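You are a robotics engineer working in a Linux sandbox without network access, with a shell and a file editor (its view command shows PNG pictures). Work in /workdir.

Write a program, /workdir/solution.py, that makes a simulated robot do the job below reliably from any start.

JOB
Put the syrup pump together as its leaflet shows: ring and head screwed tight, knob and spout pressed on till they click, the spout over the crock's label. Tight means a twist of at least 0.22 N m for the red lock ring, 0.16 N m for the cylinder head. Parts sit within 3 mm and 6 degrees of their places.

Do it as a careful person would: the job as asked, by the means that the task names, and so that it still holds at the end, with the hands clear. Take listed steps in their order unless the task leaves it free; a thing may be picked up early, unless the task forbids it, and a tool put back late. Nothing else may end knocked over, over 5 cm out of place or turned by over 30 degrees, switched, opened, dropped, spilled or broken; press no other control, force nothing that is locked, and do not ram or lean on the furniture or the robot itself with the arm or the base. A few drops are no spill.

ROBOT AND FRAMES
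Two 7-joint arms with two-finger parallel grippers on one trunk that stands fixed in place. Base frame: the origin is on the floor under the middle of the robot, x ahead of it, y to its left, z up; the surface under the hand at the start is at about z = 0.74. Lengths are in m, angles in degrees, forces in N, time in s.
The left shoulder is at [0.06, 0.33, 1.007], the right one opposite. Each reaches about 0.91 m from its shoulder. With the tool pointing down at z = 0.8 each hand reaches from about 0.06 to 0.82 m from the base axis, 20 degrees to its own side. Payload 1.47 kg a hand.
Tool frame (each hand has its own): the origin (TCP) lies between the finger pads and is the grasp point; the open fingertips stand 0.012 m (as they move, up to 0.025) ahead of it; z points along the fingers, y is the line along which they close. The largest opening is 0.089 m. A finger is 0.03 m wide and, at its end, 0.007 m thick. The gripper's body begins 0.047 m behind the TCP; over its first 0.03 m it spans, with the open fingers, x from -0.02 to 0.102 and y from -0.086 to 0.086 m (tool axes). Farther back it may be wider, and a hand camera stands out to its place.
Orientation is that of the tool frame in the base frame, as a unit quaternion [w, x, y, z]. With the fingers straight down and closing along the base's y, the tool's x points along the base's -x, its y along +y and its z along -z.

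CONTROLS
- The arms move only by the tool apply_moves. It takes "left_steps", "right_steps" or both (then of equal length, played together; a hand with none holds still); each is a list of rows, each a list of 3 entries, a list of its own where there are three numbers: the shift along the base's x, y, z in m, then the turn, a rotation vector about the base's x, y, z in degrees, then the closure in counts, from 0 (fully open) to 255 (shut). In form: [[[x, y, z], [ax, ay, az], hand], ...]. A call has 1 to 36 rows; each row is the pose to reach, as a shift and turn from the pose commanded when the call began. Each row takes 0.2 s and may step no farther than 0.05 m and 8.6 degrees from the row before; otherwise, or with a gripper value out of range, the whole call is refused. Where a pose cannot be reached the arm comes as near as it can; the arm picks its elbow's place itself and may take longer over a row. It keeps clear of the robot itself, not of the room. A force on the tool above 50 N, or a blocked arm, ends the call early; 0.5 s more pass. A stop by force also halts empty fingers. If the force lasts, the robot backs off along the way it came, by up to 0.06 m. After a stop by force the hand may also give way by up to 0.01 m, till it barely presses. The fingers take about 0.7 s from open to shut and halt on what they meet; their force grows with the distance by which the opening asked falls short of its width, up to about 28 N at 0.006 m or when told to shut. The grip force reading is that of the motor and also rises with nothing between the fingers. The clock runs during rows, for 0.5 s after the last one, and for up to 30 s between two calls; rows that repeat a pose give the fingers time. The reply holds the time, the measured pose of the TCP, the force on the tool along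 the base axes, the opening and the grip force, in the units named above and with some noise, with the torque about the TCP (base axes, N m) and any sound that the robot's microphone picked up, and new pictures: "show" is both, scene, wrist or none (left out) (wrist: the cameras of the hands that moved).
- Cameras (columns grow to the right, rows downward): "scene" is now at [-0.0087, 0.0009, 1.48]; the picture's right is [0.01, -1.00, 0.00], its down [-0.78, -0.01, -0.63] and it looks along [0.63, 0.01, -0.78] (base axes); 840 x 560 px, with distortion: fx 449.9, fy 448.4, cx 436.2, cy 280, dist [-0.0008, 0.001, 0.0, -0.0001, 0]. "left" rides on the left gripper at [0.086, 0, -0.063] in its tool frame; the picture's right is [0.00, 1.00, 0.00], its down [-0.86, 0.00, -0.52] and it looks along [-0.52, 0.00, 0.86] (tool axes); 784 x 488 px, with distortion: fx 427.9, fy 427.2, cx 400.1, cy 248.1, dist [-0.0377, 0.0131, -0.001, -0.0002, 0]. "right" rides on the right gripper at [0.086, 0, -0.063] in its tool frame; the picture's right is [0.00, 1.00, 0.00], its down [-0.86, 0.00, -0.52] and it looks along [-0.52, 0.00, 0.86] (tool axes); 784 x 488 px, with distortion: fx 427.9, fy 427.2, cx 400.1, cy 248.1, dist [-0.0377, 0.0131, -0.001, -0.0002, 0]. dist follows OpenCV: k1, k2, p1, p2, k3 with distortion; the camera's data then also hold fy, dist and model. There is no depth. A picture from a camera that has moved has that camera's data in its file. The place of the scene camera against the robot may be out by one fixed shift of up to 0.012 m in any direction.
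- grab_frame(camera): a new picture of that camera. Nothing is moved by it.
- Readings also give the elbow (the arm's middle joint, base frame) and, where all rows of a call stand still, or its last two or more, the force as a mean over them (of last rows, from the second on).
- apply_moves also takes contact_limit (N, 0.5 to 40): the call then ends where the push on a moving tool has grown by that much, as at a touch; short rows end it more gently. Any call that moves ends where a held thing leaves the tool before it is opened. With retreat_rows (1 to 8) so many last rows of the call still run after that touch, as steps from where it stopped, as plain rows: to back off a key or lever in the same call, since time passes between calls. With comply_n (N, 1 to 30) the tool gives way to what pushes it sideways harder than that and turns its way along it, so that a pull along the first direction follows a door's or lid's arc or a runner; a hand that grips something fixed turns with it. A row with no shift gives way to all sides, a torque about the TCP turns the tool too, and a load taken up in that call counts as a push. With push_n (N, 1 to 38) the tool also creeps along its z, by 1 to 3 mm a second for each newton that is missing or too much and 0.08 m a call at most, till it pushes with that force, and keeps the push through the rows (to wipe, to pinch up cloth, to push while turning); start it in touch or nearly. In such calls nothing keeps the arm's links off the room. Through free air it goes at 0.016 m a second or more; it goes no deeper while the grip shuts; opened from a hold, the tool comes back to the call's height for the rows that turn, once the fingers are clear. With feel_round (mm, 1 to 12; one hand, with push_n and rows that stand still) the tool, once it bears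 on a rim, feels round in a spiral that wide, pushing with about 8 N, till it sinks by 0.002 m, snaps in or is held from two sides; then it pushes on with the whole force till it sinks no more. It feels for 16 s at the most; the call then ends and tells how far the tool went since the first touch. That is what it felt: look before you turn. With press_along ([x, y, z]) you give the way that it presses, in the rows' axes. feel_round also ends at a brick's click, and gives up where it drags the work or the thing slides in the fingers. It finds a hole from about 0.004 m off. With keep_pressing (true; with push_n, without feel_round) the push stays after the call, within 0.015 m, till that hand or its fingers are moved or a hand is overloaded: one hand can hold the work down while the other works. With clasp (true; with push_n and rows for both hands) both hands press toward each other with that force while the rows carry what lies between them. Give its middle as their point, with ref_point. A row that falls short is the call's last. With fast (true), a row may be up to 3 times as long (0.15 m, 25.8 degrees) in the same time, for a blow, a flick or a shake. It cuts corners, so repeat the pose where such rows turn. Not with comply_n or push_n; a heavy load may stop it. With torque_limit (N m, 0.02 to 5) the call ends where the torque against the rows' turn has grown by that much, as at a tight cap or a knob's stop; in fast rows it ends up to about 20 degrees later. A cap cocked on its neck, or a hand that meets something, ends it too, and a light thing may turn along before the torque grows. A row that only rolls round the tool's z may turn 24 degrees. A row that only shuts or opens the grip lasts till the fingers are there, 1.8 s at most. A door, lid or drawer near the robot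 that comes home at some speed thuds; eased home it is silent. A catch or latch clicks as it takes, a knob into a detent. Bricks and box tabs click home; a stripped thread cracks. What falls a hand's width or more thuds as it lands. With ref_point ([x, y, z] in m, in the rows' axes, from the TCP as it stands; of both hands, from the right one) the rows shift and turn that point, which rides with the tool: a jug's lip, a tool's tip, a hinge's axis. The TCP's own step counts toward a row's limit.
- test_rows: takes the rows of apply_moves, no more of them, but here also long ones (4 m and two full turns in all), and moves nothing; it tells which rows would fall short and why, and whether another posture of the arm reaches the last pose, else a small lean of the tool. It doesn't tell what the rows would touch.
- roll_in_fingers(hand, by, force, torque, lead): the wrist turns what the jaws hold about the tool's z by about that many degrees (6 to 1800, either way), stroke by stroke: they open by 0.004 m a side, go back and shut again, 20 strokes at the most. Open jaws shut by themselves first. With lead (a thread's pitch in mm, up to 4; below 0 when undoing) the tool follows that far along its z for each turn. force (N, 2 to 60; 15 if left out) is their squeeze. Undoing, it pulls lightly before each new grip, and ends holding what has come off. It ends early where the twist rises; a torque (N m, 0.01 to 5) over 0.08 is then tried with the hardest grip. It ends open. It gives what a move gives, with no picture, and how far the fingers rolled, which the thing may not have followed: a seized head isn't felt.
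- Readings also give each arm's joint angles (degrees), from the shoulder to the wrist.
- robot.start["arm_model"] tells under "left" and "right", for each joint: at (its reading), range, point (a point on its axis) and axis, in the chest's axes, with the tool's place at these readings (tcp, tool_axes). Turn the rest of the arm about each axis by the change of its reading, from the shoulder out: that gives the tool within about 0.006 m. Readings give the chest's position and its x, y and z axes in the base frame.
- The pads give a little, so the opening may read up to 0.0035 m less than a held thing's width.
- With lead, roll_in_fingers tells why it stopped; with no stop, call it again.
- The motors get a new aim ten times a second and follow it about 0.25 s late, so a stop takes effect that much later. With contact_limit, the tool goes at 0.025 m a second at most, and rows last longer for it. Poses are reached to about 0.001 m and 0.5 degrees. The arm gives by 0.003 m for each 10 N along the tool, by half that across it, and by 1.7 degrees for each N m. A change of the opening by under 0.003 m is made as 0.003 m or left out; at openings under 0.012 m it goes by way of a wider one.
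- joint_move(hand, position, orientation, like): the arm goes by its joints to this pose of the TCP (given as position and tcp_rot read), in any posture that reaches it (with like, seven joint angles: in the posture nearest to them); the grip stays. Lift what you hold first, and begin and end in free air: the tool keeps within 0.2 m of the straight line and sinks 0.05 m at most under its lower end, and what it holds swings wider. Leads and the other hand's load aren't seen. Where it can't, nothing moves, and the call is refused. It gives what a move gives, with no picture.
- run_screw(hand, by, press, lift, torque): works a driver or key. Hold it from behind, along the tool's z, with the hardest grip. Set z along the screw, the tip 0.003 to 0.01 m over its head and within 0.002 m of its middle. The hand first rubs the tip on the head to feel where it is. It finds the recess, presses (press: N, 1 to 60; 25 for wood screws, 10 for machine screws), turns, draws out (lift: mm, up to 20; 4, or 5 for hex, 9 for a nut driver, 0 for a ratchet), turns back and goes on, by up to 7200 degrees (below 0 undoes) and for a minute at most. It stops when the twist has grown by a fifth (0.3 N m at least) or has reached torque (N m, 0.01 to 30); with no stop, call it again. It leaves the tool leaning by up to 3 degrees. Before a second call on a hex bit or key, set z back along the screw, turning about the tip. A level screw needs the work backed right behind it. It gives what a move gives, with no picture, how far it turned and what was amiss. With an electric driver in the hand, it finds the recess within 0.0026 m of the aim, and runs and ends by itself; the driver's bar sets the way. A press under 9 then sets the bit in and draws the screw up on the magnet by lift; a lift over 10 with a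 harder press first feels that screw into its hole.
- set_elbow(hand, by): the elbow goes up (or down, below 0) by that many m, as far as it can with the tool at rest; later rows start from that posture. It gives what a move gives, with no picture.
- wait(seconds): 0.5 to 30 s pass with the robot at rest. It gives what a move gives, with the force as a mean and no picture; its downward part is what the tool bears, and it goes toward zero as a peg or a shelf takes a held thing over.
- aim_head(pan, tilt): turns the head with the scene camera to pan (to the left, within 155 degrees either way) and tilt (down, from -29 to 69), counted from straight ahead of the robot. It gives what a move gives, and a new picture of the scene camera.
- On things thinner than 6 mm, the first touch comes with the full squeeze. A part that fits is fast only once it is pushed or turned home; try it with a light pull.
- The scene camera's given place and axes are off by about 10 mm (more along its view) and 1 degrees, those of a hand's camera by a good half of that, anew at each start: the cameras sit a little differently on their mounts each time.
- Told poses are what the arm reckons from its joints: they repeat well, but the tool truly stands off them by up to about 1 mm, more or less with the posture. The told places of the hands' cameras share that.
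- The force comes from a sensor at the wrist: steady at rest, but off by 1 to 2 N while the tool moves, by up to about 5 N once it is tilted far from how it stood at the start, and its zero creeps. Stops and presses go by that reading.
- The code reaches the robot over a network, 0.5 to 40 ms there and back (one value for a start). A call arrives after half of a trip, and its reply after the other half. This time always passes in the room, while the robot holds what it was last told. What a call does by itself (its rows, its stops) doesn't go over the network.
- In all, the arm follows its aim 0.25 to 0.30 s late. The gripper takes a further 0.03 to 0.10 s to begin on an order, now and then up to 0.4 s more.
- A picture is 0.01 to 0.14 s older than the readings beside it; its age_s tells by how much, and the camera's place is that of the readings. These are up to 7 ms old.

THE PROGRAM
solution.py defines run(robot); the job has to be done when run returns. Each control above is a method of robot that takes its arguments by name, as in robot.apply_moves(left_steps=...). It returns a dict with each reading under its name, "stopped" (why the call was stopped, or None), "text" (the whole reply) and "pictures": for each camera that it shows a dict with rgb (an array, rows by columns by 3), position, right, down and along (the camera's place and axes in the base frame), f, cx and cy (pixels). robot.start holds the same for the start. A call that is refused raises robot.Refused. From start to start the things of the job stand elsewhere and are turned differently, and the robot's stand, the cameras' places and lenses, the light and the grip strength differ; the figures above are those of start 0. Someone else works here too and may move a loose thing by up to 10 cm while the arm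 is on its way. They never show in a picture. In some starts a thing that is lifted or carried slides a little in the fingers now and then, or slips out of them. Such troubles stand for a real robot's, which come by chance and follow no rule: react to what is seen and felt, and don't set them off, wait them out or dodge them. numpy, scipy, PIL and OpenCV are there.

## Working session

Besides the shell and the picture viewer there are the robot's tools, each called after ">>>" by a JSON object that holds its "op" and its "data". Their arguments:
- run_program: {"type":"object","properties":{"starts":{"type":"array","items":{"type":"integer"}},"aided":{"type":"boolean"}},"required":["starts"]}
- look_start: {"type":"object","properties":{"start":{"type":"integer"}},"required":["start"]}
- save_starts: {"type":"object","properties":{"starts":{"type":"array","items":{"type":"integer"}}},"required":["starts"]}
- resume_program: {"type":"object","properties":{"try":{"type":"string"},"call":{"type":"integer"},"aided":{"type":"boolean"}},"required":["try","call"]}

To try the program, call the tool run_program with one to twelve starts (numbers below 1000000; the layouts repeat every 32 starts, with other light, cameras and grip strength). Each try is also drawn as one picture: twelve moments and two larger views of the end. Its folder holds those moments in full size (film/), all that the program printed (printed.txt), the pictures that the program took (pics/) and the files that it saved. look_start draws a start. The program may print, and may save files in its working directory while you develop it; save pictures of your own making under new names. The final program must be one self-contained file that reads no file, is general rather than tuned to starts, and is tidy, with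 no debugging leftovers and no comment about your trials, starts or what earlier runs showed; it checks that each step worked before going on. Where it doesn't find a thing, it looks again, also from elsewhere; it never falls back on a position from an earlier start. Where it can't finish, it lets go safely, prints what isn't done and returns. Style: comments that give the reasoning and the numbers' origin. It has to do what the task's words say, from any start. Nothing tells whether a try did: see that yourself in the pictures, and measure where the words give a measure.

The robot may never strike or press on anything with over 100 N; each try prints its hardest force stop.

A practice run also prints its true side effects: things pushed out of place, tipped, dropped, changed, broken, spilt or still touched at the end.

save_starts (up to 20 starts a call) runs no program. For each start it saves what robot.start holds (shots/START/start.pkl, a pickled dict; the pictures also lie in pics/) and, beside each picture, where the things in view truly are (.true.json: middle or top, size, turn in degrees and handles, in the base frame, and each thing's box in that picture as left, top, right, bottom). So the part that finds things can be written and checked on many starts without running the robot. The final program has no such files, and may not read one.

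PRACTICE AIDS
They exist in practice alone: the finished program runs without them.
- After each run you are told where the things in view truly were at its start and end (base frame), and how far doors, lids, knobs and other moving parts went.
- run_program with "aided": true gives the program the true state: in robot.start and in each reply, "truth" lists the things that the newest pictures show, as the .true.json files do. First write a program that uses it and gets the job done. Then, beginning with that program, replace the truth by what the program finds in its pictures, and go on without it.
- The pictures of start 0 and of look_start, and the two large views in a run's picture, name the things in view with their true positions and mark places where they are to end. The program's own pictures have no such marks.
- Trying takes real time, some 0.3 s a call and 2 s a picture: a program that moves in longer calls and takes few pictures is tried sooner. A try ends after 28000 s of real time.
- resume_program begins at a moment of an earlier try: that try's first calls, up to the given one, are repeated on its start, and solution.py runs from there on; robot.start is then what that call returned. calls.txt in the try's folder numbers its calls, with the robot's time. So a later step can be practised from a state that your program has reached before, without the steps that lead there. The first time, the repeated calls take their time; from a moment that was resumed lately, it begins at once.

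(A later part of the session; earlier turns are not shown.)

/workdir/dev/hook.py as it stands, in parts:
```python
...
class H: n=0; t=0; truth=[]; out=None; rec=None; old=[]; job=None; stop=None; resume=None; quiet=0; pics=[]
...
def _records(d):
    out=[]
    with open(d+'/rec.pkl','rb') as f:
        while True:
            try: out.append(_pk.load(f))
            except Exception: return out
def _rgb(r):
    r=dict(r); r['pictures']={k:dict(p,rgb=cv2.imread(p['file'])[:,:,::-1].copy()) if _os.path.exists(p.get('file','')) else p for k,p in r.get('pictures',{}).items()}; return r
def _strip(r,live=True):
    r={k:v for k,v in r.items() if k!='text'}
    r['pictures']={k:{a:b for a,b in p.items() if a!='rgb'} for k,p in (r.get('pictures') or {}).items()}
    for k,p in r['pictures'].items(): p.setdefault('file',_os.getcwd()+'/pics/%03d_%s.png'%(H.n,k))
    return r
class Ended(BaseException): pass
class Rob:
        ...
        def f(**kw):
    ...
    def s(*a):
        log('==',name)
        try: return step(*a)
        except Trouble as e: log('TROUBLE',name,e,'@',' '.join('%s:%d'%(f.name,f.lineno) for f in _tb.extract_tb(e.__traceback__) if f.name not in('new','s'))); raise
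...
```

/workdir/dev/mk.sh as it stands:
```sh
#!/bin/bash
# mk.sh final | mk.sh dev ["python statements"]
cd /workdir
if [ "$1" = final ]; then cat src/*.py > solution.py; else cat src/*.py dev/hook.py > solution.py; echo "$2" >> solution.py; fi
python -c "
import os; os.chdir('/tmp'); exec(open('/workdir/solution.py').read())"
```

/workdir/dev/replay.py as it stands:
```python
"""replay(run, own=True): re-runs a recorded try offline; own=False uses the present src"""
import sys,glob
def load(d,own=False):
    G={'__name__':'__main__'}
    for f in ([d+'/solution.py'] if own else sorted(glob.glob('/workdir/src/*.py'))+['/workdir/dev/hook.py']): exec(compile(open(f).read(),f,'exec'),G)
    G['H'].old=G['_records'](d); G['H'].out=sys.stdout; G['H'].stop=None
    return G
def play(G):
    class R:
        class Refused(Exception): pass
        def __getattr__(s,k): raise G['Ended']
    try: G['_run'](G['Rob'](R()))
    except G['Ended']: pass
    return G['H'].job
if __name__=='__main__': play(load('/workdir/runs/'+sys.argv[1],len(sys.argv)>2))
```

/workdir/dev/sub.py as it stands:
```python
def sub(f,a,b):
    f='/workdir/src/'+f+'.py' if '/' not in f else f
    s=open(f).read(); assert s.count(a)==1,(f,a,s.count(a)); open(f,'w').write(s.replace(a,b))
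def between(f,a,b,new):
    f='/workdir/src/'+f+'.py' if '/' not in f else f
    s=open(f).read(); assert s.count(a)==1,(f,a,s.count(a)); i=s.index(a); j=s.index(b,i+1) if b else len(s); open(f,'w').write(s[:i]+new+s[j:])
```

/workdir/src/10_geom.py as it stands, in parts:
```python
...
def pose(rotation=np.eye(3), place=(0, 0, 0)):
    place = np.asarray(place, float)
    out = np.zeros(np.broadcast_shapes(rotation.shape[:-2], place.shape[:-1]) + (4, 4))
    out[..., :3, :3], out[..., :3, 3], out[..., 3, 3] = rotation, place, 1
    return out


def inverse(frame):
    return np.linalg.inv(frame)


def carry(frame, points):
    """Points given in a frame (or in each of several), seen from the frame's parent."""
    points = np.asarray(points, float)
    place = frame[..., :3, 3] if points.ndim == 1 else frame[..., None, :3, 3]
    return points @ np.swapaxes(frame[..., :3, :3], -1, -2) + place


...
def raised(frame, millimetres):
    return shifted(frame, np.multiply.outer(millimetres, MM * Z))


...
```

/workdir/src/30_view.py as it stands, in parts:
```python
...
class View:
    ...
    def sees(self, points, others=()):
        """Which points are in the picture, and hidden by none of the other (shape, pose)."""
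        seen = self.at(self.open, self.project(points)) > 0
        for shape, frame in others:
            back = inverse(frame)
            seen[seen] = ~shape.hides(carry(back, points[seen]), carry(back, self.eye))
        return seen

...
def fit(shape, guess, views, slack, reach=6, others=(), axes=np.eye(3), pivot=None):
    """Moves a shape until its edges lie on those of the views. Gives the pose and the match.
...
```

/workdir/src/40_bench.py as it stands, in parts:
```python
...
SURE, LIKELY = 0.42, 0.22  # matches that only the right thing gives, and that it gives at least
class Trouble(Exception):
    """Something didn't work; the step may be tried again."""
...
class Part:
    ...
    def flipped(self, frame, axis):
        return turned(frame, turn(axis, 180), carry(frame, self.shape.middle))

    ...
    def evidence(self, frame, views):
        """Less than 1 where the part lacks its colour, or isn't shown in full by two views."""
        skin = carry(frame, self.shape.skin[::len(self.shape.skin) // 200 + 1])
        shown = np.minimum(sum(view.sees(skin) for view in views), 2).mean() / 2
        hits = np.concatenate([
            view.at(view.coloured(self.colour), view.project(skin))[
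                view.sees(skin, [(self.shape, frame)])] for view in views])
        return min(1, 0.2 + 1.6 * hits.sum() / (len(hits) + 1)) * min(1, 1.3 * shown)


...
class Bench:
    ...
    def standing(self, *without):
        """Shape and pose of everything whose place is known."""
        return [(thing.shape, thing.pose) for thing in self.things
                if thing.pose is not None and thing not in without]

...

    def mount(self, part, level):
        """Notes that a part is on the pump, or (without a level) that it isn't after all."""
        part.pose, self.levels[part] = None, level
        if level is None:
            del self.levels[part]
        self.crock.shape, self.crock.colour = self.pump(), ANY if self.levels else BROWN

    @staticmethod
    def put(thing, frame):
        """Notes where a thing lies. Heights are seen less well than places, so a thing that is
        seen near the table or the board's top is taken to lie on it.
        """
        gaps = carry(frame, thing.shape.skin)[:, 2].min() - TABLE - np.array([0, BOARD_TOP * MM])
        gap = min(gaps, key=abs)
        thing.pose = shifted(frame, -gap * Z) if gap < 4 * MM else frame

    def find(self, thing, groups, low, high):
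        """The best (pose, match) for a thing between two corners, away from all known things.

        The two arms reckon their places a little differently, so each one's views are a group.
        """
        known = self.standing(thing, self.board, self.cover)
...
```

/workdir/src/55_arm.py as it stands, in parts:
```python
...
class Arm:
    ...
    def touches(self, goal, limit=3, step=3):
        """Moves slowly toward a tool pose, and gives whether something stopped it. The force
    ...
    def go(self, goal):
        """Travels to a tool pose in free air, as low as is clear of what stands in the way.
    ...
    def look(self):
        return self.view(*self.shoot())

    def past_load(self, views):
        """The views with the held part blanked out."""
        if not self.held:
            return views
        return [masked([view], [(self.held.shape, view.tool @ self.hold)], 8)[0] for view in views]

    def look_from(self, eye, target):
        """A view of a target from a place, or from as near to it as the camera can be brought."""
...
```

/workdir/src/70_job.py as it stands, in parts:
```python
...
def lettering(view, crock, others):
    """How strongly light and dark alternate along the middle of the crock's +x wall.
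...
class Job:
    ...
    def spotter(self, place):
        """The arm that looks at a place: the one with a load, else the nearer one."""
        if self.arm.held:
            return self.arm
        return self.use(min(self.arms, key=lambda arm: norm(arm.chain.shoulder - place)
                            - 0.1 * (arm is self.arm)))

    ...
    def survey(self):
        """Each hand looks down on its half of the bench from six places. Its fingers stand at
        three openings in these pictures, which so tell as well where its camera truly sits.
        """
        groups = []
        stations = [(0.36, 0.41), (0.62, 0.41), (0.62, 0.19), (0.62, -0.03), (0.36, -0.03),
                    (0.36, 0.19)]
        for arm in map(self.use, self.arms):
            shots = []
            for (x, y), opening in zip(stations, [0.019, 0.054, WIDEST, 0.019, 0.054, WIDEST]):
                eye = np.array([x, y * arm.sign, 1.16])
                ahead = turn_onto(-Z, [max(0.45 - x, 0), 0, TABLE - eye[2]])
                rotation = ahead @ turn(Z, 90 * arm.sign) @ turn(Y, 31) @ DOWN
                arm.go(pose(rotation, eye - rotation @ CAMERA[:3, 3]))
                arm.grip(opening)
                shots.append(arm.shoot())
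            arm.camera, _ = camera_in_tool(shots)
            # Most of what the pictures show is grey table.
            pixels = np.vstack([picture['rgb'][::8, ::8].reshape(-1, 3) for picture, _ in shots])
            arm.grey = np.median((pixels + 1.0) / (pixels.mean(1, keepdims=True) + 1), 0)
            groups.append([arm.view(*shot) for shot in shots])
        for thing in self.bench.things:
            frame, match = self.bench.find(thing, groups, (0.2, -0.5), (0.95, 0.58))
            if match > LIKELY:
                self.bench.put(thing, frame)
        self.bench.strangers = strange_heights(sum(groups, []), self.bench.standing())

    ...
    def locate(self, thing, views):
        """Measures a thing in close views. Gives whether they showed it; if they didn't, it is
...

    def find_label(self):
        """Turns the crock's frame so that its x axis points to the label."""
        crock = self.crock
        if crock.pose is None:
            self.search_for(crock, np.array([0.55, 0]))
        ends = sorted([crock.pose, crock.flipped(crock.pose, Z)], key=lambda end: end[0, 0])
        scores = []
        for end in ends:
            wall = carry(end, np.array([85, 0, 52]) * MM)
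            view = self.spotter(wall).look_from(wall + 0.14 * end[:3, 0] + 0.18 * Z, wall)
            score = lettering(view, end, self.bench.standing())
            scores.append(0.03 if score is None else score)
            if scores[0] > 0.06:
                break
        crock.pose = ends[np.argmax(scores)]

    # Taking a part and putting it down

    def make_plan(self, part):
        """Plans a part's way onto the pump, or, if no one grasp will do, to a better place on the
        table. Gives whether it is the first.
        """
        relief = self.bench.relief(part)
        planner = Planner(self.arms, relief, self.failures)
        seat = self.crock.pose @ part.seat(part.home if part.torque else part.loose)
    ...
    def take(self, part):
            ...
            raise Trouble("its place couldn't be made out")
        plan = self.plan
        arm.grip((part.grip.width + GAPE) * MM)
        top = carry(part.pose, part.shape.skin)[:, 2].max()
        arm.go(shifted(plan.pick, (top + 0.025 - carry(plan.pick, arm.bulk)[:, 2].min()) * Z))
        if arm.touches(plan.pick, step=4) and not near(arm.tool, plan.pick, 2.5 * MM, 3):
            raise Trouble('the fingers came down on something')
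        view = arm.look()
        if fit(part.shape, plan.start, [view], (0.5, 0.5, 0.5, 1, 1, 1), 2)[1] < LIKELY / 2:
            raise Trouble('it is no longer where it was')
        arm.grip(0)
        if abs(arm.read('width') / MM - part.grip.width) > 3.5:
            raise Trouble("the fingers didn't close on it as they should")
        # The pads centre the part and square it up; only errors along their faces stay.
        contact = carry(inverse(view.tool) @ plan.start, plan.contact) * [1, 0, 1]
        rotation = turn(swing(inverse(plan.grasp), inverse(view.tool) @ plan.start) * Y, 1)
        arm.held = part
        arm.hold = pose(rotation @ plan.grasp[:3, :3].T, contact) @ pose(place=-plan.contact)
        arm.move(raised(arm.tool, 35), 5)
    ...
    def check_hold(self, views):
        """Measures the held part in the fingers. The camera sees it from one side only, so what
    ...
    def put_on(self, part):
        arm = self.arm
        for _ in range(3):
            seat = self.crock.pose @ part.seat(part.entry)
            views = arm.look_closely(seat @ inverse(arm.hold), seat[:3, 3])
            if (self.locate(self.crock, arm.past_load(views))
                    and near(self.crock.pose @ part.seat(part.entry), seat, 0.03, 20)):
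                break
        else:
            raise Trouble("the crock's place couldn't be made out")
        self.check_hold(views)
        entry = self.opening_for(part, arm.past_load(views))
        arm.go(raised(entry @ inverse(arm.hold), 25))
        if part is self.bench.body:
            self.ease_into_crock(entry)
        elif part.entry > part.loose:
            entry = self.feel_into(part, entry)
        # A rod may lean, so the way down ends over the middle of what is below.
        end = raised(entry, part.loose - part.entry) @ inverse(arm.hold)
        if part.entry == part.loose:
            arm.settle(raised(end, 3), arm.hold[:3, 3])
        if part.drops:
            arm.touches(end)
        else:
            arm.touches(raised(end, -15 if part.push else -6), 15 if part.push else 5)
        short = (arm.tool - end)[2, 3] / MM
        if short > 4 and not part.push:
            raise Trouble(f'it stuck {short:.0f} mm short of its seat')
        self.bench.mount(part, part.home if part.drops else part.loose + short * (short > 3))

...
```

View /workdir/dev/a.png

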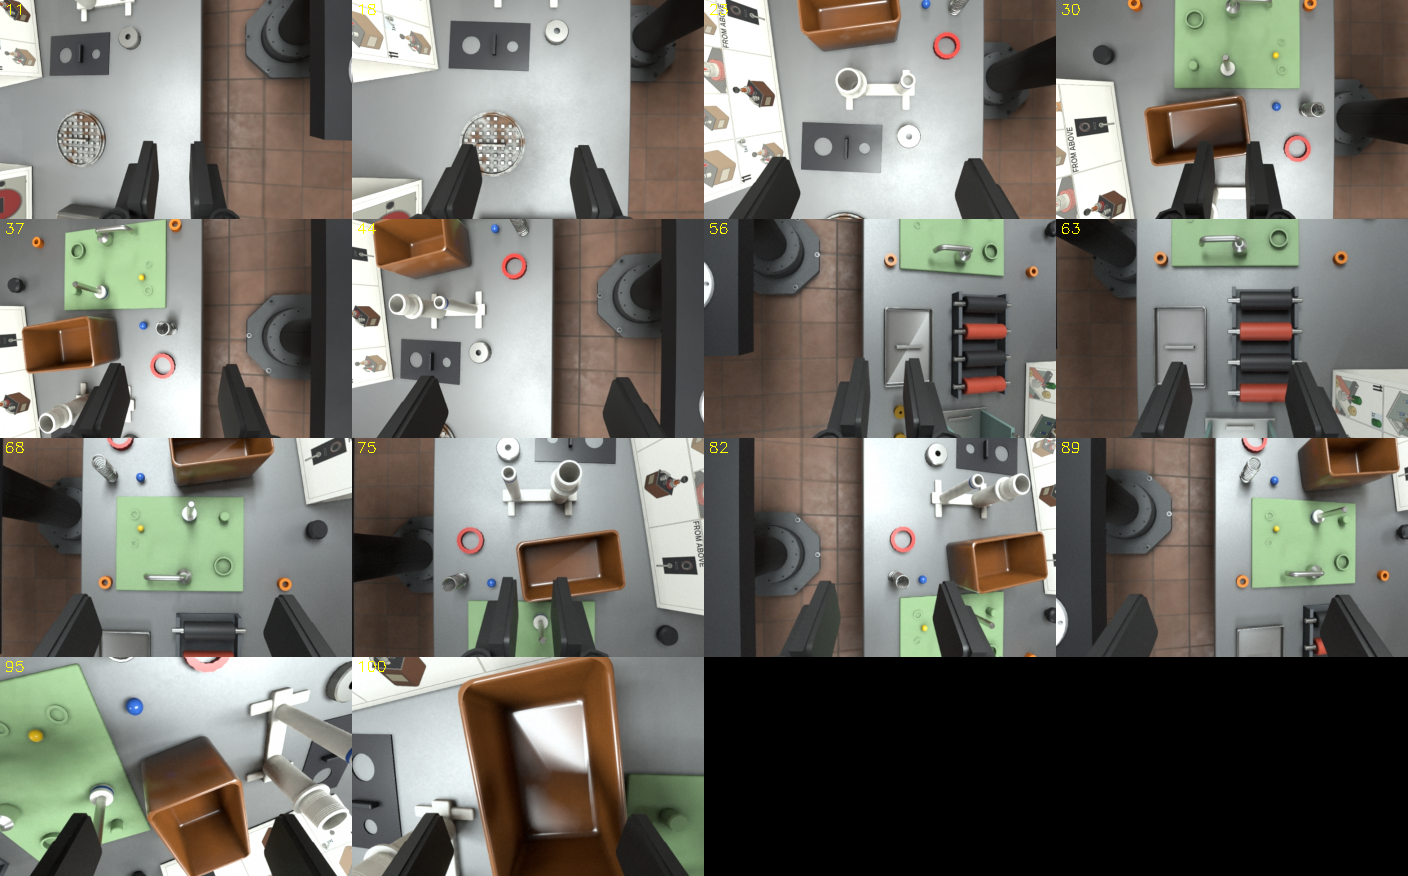

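```bash
cd /workdir && tail -12 runs/021_start28/calls.txt; ls runs/021_start28/film; cd dev; cat > t.py <<'E'
from replay import *
G=load('/workdir/runs/021_start28'); globals().update({k:v for k,v in G.items() if k!='__name__'})
for i,(k,kw,r) in enumerate(H.old):
    if i>74: print(i,k,r.get('right_position'),r.get('right_contact_force'),r.get('right_joint angles'),[t['centre'] for t in r.get('truth',[]) if t['name']=='syrup crock'], len(kw.get('right_steps',[])))
print([i for i,(k,kw,r) in enumerate(H.old) if k=='grab_frame'])
print([t for k,kw,r in H.old for t in r.get('truth',[]) if 'leaflet' in t['name']][:1], set(t['name'] for k,kw,r in H.old for t in r.get('truth',[])))
E
python t.py
```

```text
72 92.7 s apply_moves
73 93.7 s wait
74 93.8 s grab_frame
75 124.9 s apply_moves
76 126.8 s joint_move
77 129.4 s apply_moves
78 130.4 s wait
79 130.4 s grab_frame
80 134.8 s joint_move
81 135.8 s apply_moves
82 136.8 s wait
83 136.8 s grab_frame
00_0s.png
01_13s.png
02_18s.png
03_30s.png
04_42s.png
05_48s.png
06_60s.png
07_67s.png
08_79s.png
09_90s.png
10_125s.png
11_137s.png
75 apply_moves [0.3807, -0.2311, 1.1096] [1.2, 0.5, -0.7] [6.4, -40.1, -6.7, 135.8, 27.4, 73.7, -97.9] [[0.68, 0.002, 0.79]] 3
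76 joint_move [0.5491, -0.0306, 1.1099] [0.5, 0.3, 0.0] [24.5, 9.4, 4.7, 85.9, 6.7, 72.9, -141.9] [[0.68, 0.002, 0.79]] 0
77 apply_moves [0.5492, -0.03, 0.9177] [0.1, 0.5, -0.7] [27.4, 14.5, 2.2, 110.9, 9.9, 42.9, -147.1] [[0.68, 0.002, 0.79]] 10
78 wait [0.5491, -0.0302, 0.9179] [0.3, 0.5, -0.7] [27.4, 14.4, 2.2, 111.0, 9.8, 42.9, -147.1] [[0.68, 0.002, 0.79]] 0
79 grab_frame None None None [[0.68, 0.002, 0.79]] 0
80 joint_move [0.7375, 0.0009, 0.91] [-0.3, 0.6, -0.1] [27.0, 44.3, -0.8, 70.6, -2.2, 41.5, 29.5] [[0.68, 0.002, 0.79]] 0
81 apply_moves [0.7361, 0.0014, 0.8822] [-0.2, 0.7, 0.0] [27.7, 45.9, -1.5, 72.4, -2.7, 38.3, 30.7] [[0.738, 0.0, 0.79]] 2
82 wait [0.7361, 0.0015, 0.8825] [-0.2, 0.6, -0.1] [27.7, 45.9, -1.5, 72.4, -2.7, 38.3, 30.6] [[0.749, 0.0, 0.79]] 0
83 grab_frame None None None [[0.749, 0.0, 0.79]] 0
[9, 15, 19, 25, 31, 37, 46, 52, 56, 62, 68, 74, 79, 83]
[{'name': 'syrup pump leaflet', 'centre': [0.946, 0.128, 0.873], 'size': [0.42, 0.193, 0.265], 'yaw': -81.0, 'tilt': 0, 'foot_top_z': [0.74, 1.005]}] {'scratched plate', 'pump spring', 'pump knob', 'portion collar', 'red roller', 'pump body', 'drying board', 'red lock ring', 'plunger', 'pump spout', 'black thumb nut', 'brass thumb nut', 'syrup pump leaflet', 'cylinder head', 'syrup crock', 'black roller', 'large valve ball', 'crock cover', 'crumb pan', 'small valve ball'}
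```

View /workdir/runs/021_start28/film.png

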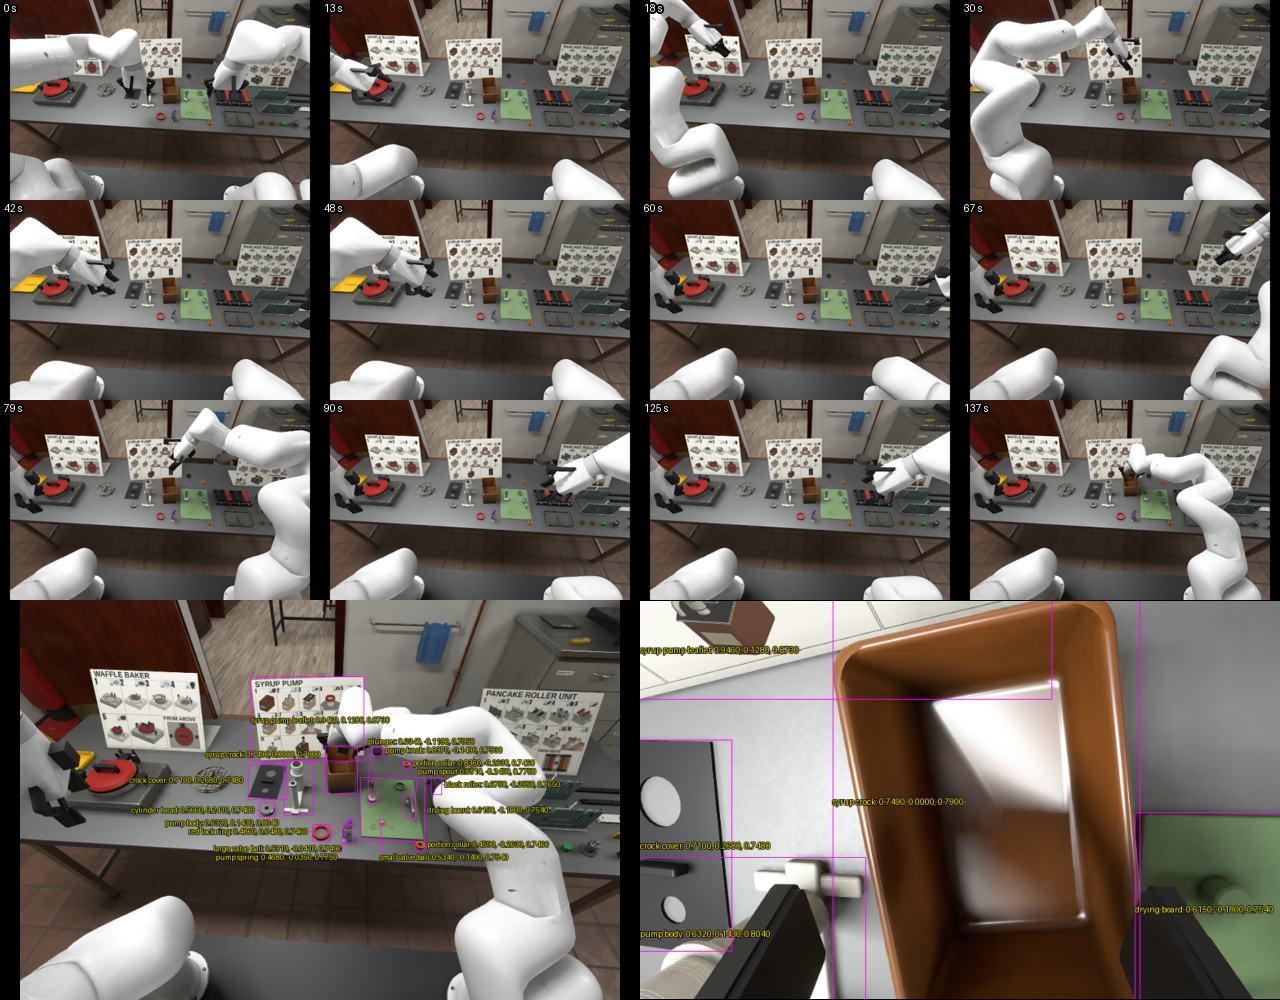

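```bash
cd /workdir/dev
python - <<'E'
from sub import *
sub('/workdir/dev/hook.py',"""            except Exception: return out
""","""            except Exception: break
    for side in('left','right'):
        fs=iter(sorted(_glob.glob(d+'/pics/*_%s.png'%side),key=lambda f:int(f.split('/')[-1].split('_')[0]))[1:])
        for k,kw,r in out[1:]:
            if not isinstance(r,str) and side in r['pictures'] and 'file' not in r['pictures'][side]: r['pictures'][side]['file']=next(fs,'')
    return out
""")
sub('/workdir/dev/hook.py',"""    for k,p in r['pictures'].items(): p.setdefault('file',_os.getcwd()+'/pics/%03d_%s.png'%(H.n,k))
""","")
sub('70_job','max(0.45 - x, 0)','max(0.52 - x, 0)')
sub('70_job','[(0.36, 0.41), (0.62, 0.41), (0.62, 0.19), (0.62, -0.03), (0.36, -0.03),\n                    (0.36, 0.19)]','[(0.38, 0.41), (0.68, 0.41), (0.68, 0.19), (0.68, -0.03), (0.38, -0.03),\n                    (0.38, 0.19)]')
sub('40_bench','np.minimum(sum(view.sees(skin) for view in views), 2).mean() / 2','np.minimum(sum(view.sees(skin) for view in views) / len(views[:2]), 1).mean()')
between('70_job','        ends = sorted([crock.pose','    # Taking a part','''        for aside in (0, 0.1, -0.1):
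            if crock.pose[0, 0] > 0:
                crock.pose = crock.flipped(crock.pose, Z)
            wall, eye = carry(crock.pose, [[0.085, 0, 0.05], [0.24, aside, 0.26]])
            view = self.spotter(wall).look_from(eye, wall)
            if self.locate(crock, [view]):
                score = lettering(view, crock.pose, self.bench.standing())
                if score is not None:
                    crock.pose = crock.pose if score > 0.06 else crock.flipped(crock.pose, Z)
                    return
        raise Trouble("the crock's near end is hidden")

''')
sub('70_job','''        arm.go(raised(entry @ inverse(arm.hold), 25))
''','''        arm.go(raised(entry @ inverse(arm.hold), 25))
        arm.touches(raised(entry @ inverse(arm.hold), 10))
        view = arm.look()
        self.check_hold([view])
        self.check_still(self.crock, arm.past_load([view]))
''')
sub('70_job','''        if fit(part.shape, plan.start, [view], (0.5, 0.5, 0.5, 1, 1, 1), 2)[1] < LIKELY / 2:
            raise Trouble('it is no longer where it was')
''','''        self.check_still(part, [view])
''')
sub('70_job','''    def find_label(self):''','''    @staticmethod
    def check_still(thing, views):
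        """A last look, as someone may have moved the thing while the hand came."""
        if fit(thing.shape, thing.pose, views, (0.5, 0.5, 0.5, 1, 1, 1), 2)[1] < LIKELY / 2:
            raise Trouble(f'the {thing.name} is no longer where it was')

    def find_label(self):''')
E
./mk.sh dev
```

```text
(no output)
```

>>> {"op": "run_program", "data": {"starts": [9,19,3,0], "aided": true}}

```text
start 9: the program ran to its end; ended at 94 s after 66 calls; force stops 0; side effects: none; picture: runs/022_start9/film.png
truly, at the start (base frame, m): syrup crock middle [0.57, 0.073, 0.79], turned -84.0 degrees; pump body middle [0.602, 0.207, 0.804], turned -89.0 degrees; crock cover middle [0.66, 0.352, 0.748], turned -92.0 degrees; large valve ball middle [0.682, -0.098, 0.757], turned -150.0 degrees; small valve ball middle [0.718, -0.122, 0.754], turned -36.0 degrees; pump spring middle [0.71, 0.099, 0.775], turned -177.0 degrees; plunger middle [0.61, -0.119, 0.795], turned -107.0 degrees; portion collar middle [0.432, -0.213, 0.746], turned -39.0 degrees; portion collar middle [0.442, -0.006, 0.746], turned -160.0 degrees; red lock ring middle [0.423, 0.191, 0.746], turned 9.0 degrees; cylinder head middle [0.411, 0.108, 0.748], turned 5.0 degrees; pump knob middle [0.505, -0.16, 0.761], turned 38.0 degrees; pump spout middle [0.592, -0.191, 0.775], turned -92.0 degrees; crumb pan middle [0.45, -0.4, 0.749], turned -90.0 degrees; black roller middle [0.625, -0.305, 0.765], turned -90.0 degrees; drying board middle [0.617, -0.127, 0.754], turned -92.0 degrees
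truly, at the end (base frame, m): syrup crock middle [0.57, 0.073, 0.79], turned -84.0 degrees; pump body middle [0.602, 0.207, 0.804], turned -89.0 degrees; crock cover middle [0.66, 0.352, 0.748], turned -92.0 degrees; large valve ball middle [0.682, -0.098, 0.757], turned -150.0 degrees; small valve ball middle [0.718, -0.122, 0.754], turned -36.0 degrees; pump spring middle [0.71, 0.099, 0.775], turned -177.0 degrees; plunger middle [0.61, -0.119, 0.795], turned -107.0 degrees; portion collar middle [0.432, -0.213, 0.746], turned -39.0 degrees; portion collar middle [0.442, -0.006, 0.746], turned -160.0 degrees; red lock ring middle [0.423, 0.191, 0.746], turned 9.0 degrees; cylinder head middle [0.411, 0.108, 0.748], turned 5.0 degrees; pump knob middle [0.505, -0.16, 0.761], turned 38.0 degrees; pump spout middle [0.592, -0.191, 0.775], turned -92.0 degrees; brass thumb nut middle [0.43, -0.542, 0.748], turned -90.0 degrees; brass thumb nut middle [0.43, -0.604, 0.748], turned -90.0 degrees; crumb pan middle [0.45, -0.4, 0.749], turned -90.0 degrees
survey: the arm didn't get there
survey: the arm didn't get there
survey: the arm didn't get there
survey: the arm didn't get there
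survey: the arm didn't get there
survey: the arm didn't get there
survey: the arm didn't get there
Not done: pump body, cover, lock ring, small ball, large ball, spring, plunger, cylinder head, collar, collar, knob, spout

start 19: the program ran to its end; ended at 93 s after 63 calls; force stops 0; side effects: none; picture: runs/022_start19/film.png
truly, at the start (base frame, m): syrup crock middle [0.586, 0.121, 0.79], turned -88.0 degrees; pump body middle [0.645, 0.255, 0.804], turned -88.0 degrees; crock cover middle [0.509, 0.396, 0.748], turned -82.0 degrees; large valve ball middle [0.721, 0.03, 0.749], turned -51.0 degrees; small valve ball middle [0.605, -0.082, 0.754], turned -31.0 degrees; pump spring middle [0.395, 0.074, 0.775], turned 108.0 degrees; plunger middle [0.55, -0.048, 0.795], turned -20.0 degrees; portion collar middle [0.452, 0.057, 0.746], turned 126.0 degrees; portion collar middle [0.696, -0.042, 0.754], turned 5.0 degrees; red lock ring middle [0.431, 0.164, 0.746], turned 89.0 degrees; cylinder head middle [0.462, 0.281, 0.748], turned -173.0 degrees; pump knob middle [0.626, -0.179, 0.761], turned -11.0 degrees; pump spout middle [0.541, -0.145, 0.775], turned -90.0 degrees; drying board middle [0.565, -0.08, 0.754], turned -90.0 degrees; crumb pan middle [0.45, -0.35, 0.749], turned -90.0 degrees; black roller middle [0.625, -0.255, 0.765], turned -90.0 degrees
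truly, at the end (base frame, m): syrup crock middle [0.586, 0.121, 0.79], turned -88.0 degrees; pump body middle [0.645, 0.255, 0.804], turned -88.0 degrees; crock cover middle [0.509, 0.396, 0.748], turned -82.0 degrees; large valve ball middle [0.721, 0.03, 0.749], turned -51.0 degrees; small valve ball middle [0.605, -0.082, 0.754], turned -31.0 degrees; pump spring middle [0.395, 0.074, 0.775], turned 108.0 degrees; plunger middle [0.55, -0.048, 0.795], turned -20.0 degrees; portion collar middle [0.452, 0.057, 0.746], turned 126.0 degrees; portion collar middle [0.696, -0.042, 0.754], turned 5.0 degrees; red lock ring middle [0.431, 0.164, 0.746], turned 89.0 degrees; cylinder head middle [0.462, 0.281, 0.748], turned -173.0 degrees; pump knob middle [0.626, -0.179, 0.761], turned -11.0 degrees; pump spout middle [0.541, -0.145, 0.775], turned -90.0 degrees; brass thumb nut middle [0.43, -0.492, 0.748], turned -90.0 degrees; brass thumb nut middle [0.43, -0.554, 0.748], turned -90.0 degrees; green nozzle cap middle [0.43, -0.616, 0.75], turned -90.0 degrees
survey: the arm didn't get there
survey: the arm didn't get there
survey: the arm didn't get there
survey: the arm didn't get there
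survey: the arm didn't get there
survey: the arm didn't get there
survey: the arm didn't get there
Not done: pump body, cover, lock ring, small ball, large ball, spring, plunger, cylinder head, collar, collar, knob, spout

start 3: the program ran to its end; ended at 96 s after 64 calls; force stops 0; side effects: none; picture: runs/022_start3/film.png
truly, at the start (base frame, m): syrup crock middle [0.59, 0.149, 0.79], turned -95.0 degrees; pump body middle [0.651, 0.276, 0.804], turned 98.0 degrees; crock cover middle [0.639, 0.426, 0.748], turned -95.0 degrees; large valve ball middle [0.489, 0.0, 0.757], turned -70.0 degrees; small valve ball middle [0.474, 0.09, 0.746], turned -173.0 degrees; pump spring middle [0.736, -0.051, 0.775], turned 103.0 degrees; plunger middle [0.693, -0.107, 0.795], turned -13.0 degrees; portion collar middle [0.381, 0.06, 0.746], turned -151.0 degrees; portion collar middle [0.66, -0.043, 0.754], turned -95.0 degrees; red lock ring middle [0.467, 0.258, 0.746], turned 11.0 degrees; cylinder head middle [0.412, 0.339, 0.748], turned -102.0 degrees; pump knob middle [0.718, 0.012, 0.753], turned -45.0 degrees; pump spout middle [0.535, -0.108, 0.775], turned -90.0 degrees; drying board middle [0.558, -0.043, 0.754], turned -90.0 degrees; crumb pan middle [0.45, -0.3, 0.749], turned -90.0 degrees; black roller middle [0.625, -0.205, 0.765], turned -90.0 degrees
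truly, at the end (base frame, m): syrup crock middle [0.59, 0.149, 0.79], turned -95.0 degrees; pump body middle [0.651, 0.276, 0.804], turned 98.0 degrees; crock cover middle [0.639, 0.426, 0.748], turned -95.0 degrees; large valve ball middle [0.489, 0.0, 0.757], turned -70.0 degrees; small valve ball middle [0.474, 0.09, 0.746], turned -173.0 degrees; pump spring middle [0.736, -0.051, 0.775], turned 103.0 degrees; plunger middle [0.693, -0.107, 0.795], turned -13.0 degrees; portion collar middle [0.381, 0.06, 0.746], turned -151.0 degrees; portion collar middle [0.66, -0.043, 0.754], turned -95.0 degrees; red lock ring middle [0.467, 0.258, 0.746], turned 11.0 degrees; cylinder head middle [0.412, 0.339, 0.748], turned -102.0 degrees; pump knob middle [0.718, 0.012, 0.753], turned -45.0 degrees; pump spout middle [0.535, -0.108, 0.775], turned -90.0 degrees; brass thumb nut middle [0.43, -0.504, 0.748], turned -90.0 degrees; green nozzle cap middle [0.43, -0.566, 0.75], turned -90.0 degrees; brass thumb nut middle [0.43, -0.442, 0.748], turned -90.0 degrees
survey: the arm didn't get there
survey: the arm didn't get there
survey: the arm didn't get there
survey: the arm didn't get there
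survey: the arm didn't get there
survey: the arm didn't get there
survey: the arm didn't get there
Not done: pump body, cover, lock ring, small ball, large ball, spring, plunger, cylinder head, collar, collar, knob, spout

start 0: the program ran to its end; ended at 94 s after 66 calls; force stops 0; side effects: none; picture: runs/022_start0/film.png
truly, at the start (base frame, m): syrup crock middle [0.62, 0.049, 0.79], turned -91.0 degrees; pump body middle [0.591, 0.204, 0.804], turned -170.0 degrees; crock cover middle [0.727, 0.363, 0.748], turned 93.0 degrees; large valve ball middle [0.442, -0.09, 0.749], turned -80.0 degrees; small valve ball middle [0.662, -0.032, 0.754], turned -93.0 degrees; pump spring middle [0.693, 0.202, 0.775], turned -16.0 degrees; plunger middle [0.512, -0.048, 0.796], turned 54.0 degrees; portion collar middle [0.752, 0.01, 0.746], turned -135.0 degrees; portion collar middle [0.712, -0.224, 0.754], turned 59.0 degrees; red lock ring middle [0.467, 0.219, 0.746], turned 107.0 degrees; cylinder head middle [0.461, 0.059, 0.748], turned -23.0 degrees; pump knob middle [0.574, -0.099, 0.761], turned 107.0 degrees; pump spout middle [0.535, -0.257, 0.751], turned -162.0 degrees; drying board middle [0.615, -0.13, 0.754], turned -90.0 degrees; crumb pan middle [0.5, -0.4, 0.749], turned -90.0 degrees; black roller middle [0.675, -0.305, 0.765], turned -90.0 degrees
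truly, at the end (base frame, m): syrup crock middle [0.62, 0.049, 0.79], turned -91.0 degrees; pump body middle [0.591, 0.204, 0.804], turned -170.0 degrees; crock cover middle [0.727, 0.363, 0.748], turned 93.0 degrees; large valve ball middle [0.442, -0.09, 0.749], turned -80.0 degrees; small valve ball middle [0.662, -0.032, 0.754], turned -93.0 degrees; pump spring middle [0.693, 0.202, 0.775], turned -16.0 degrees; plunger middle [0.512, -0.048, 0.796], turned 54.0 degrees; portion collar middle [0.752, 0.01, 0.746], turned -135.0 degrees; portion collar middle [0.712, -0.224, 0.754], turned 59.0 degrees; red lock ring middle [0.467, 0.219, 0.746], turned 107.0 degrees; cylinder head middle [0.461, 0.059, 0.748], turned -23.0 degrees; pump knob middle [0.574, -0.099, 0.761], turned 107.0 degrees; pump spout middle [0.535, -0.257, 0.751], turned -162.0 degrees; brass thumb nut middle [0.48, -0.542, 0.748], turned -90.0 degrees; brass thumb nut middle [0.48, -0.604, 0.748], turned -90.0 degrees; crumb pan middle [0.5, -0.4, 0.749], turned -90.0 degrees
survey: the arm didn't get there
survey: the arm didn't get there
survey: the arm didn't get there
survey: the arm didn't get there
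survey: the arm didn't get there
survey: the arm didn't get there
survey: the arm didn't get there
Not done: pump body, cover, lock ring, small ball, large ball, spring, plunger, cylinder head, collar, collar, knob, spout
```

```bash
cd /workdir && wc -l src/*.py dev/hook.py && cat runs/022_start9/log.txt | tail -30
```

```text
    13 src/00_head.py
    96 src/10_geom.py
   229 src/20_shapes.py
    68 src/25_parts.py
    45 src/28_hand.py
   259 src/30_view.py
   119 src/35_search.py
   280 src/40_bench.py
    79 src/50_chain.py
   245 src/55_arm.py
   108 src/60_grasp.py
   473 src/70_job.py
   115 dev/hook.py
  2129 total
0 0s/1 == survey
12 20s/1    SHORT left hand out of reach, approached as far as the arm can row 4 (row 4: the arm is stretched; short by 0.023 m and 0.0 degrees)
12 20s/1 TROUBLE survey the arm didn't get there @ survey:1601 go:1365
12 20s/1 == survey
21 31s/1    SHORT left hand out of reach, approached as far as the arm can row 3 (row 3: the arm is stretched; short by 0.023 m and 0.0 degrees)
21 31s/1 TROUBLE survey the arm didn't get there @ survey:1601 go:1365
21 31s/1 == survey
29 42s/1    SHORT left hand out of reach, approached as far as the arm can row 4 (row 4: the arm is stretched; short by 0.023 m and 0.0 degrees)
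29 42s/1 TROUBLE survey the arm didn't get there @ survey:1601 go:1365
29 42s/1 == survey
38 54s/2    SHORT left hand out of reach, approached as far as the arm can row 3 (row 3: the arm is stretched; short by 0.011 m and 0.0 degrees)
38 54s/2 TROUBLE survey the arm didn't get there @ survey:1601 go:1365
38 54s/2 == survey
47 66s/2    SHORT left hand out of reach, approached as far as the arm can row 3 (row 3: the arm is stretched; short by 0.011 m and 0.0 degrees)
47 66s/2 TROUBLE survey the arm didn't get there @ survey:1601 go:1365
47 66s/2 == survey
55 76s/2    SHORT left hand out of reach, approached as far as the arm can row 2 (row 2: the arm is stretched; short by 0.011 m and 0.0 degrees)
55 76s/2 TROUBLE survey the arm didn't get there @ survey:1601 go:1365
55 76s/2 == survey
63 88s/3    SHORT left hand out of reach, approached as far as the arm can row 5 (row 5: the arm is stretched; short by 0.023 m and 0.0 degrees)
63 88s/3 TROUBLE survey the arm didn't get there @ survey:1601 go:1365
63 88s/3 == letting go
63 88s/3 == parking
```

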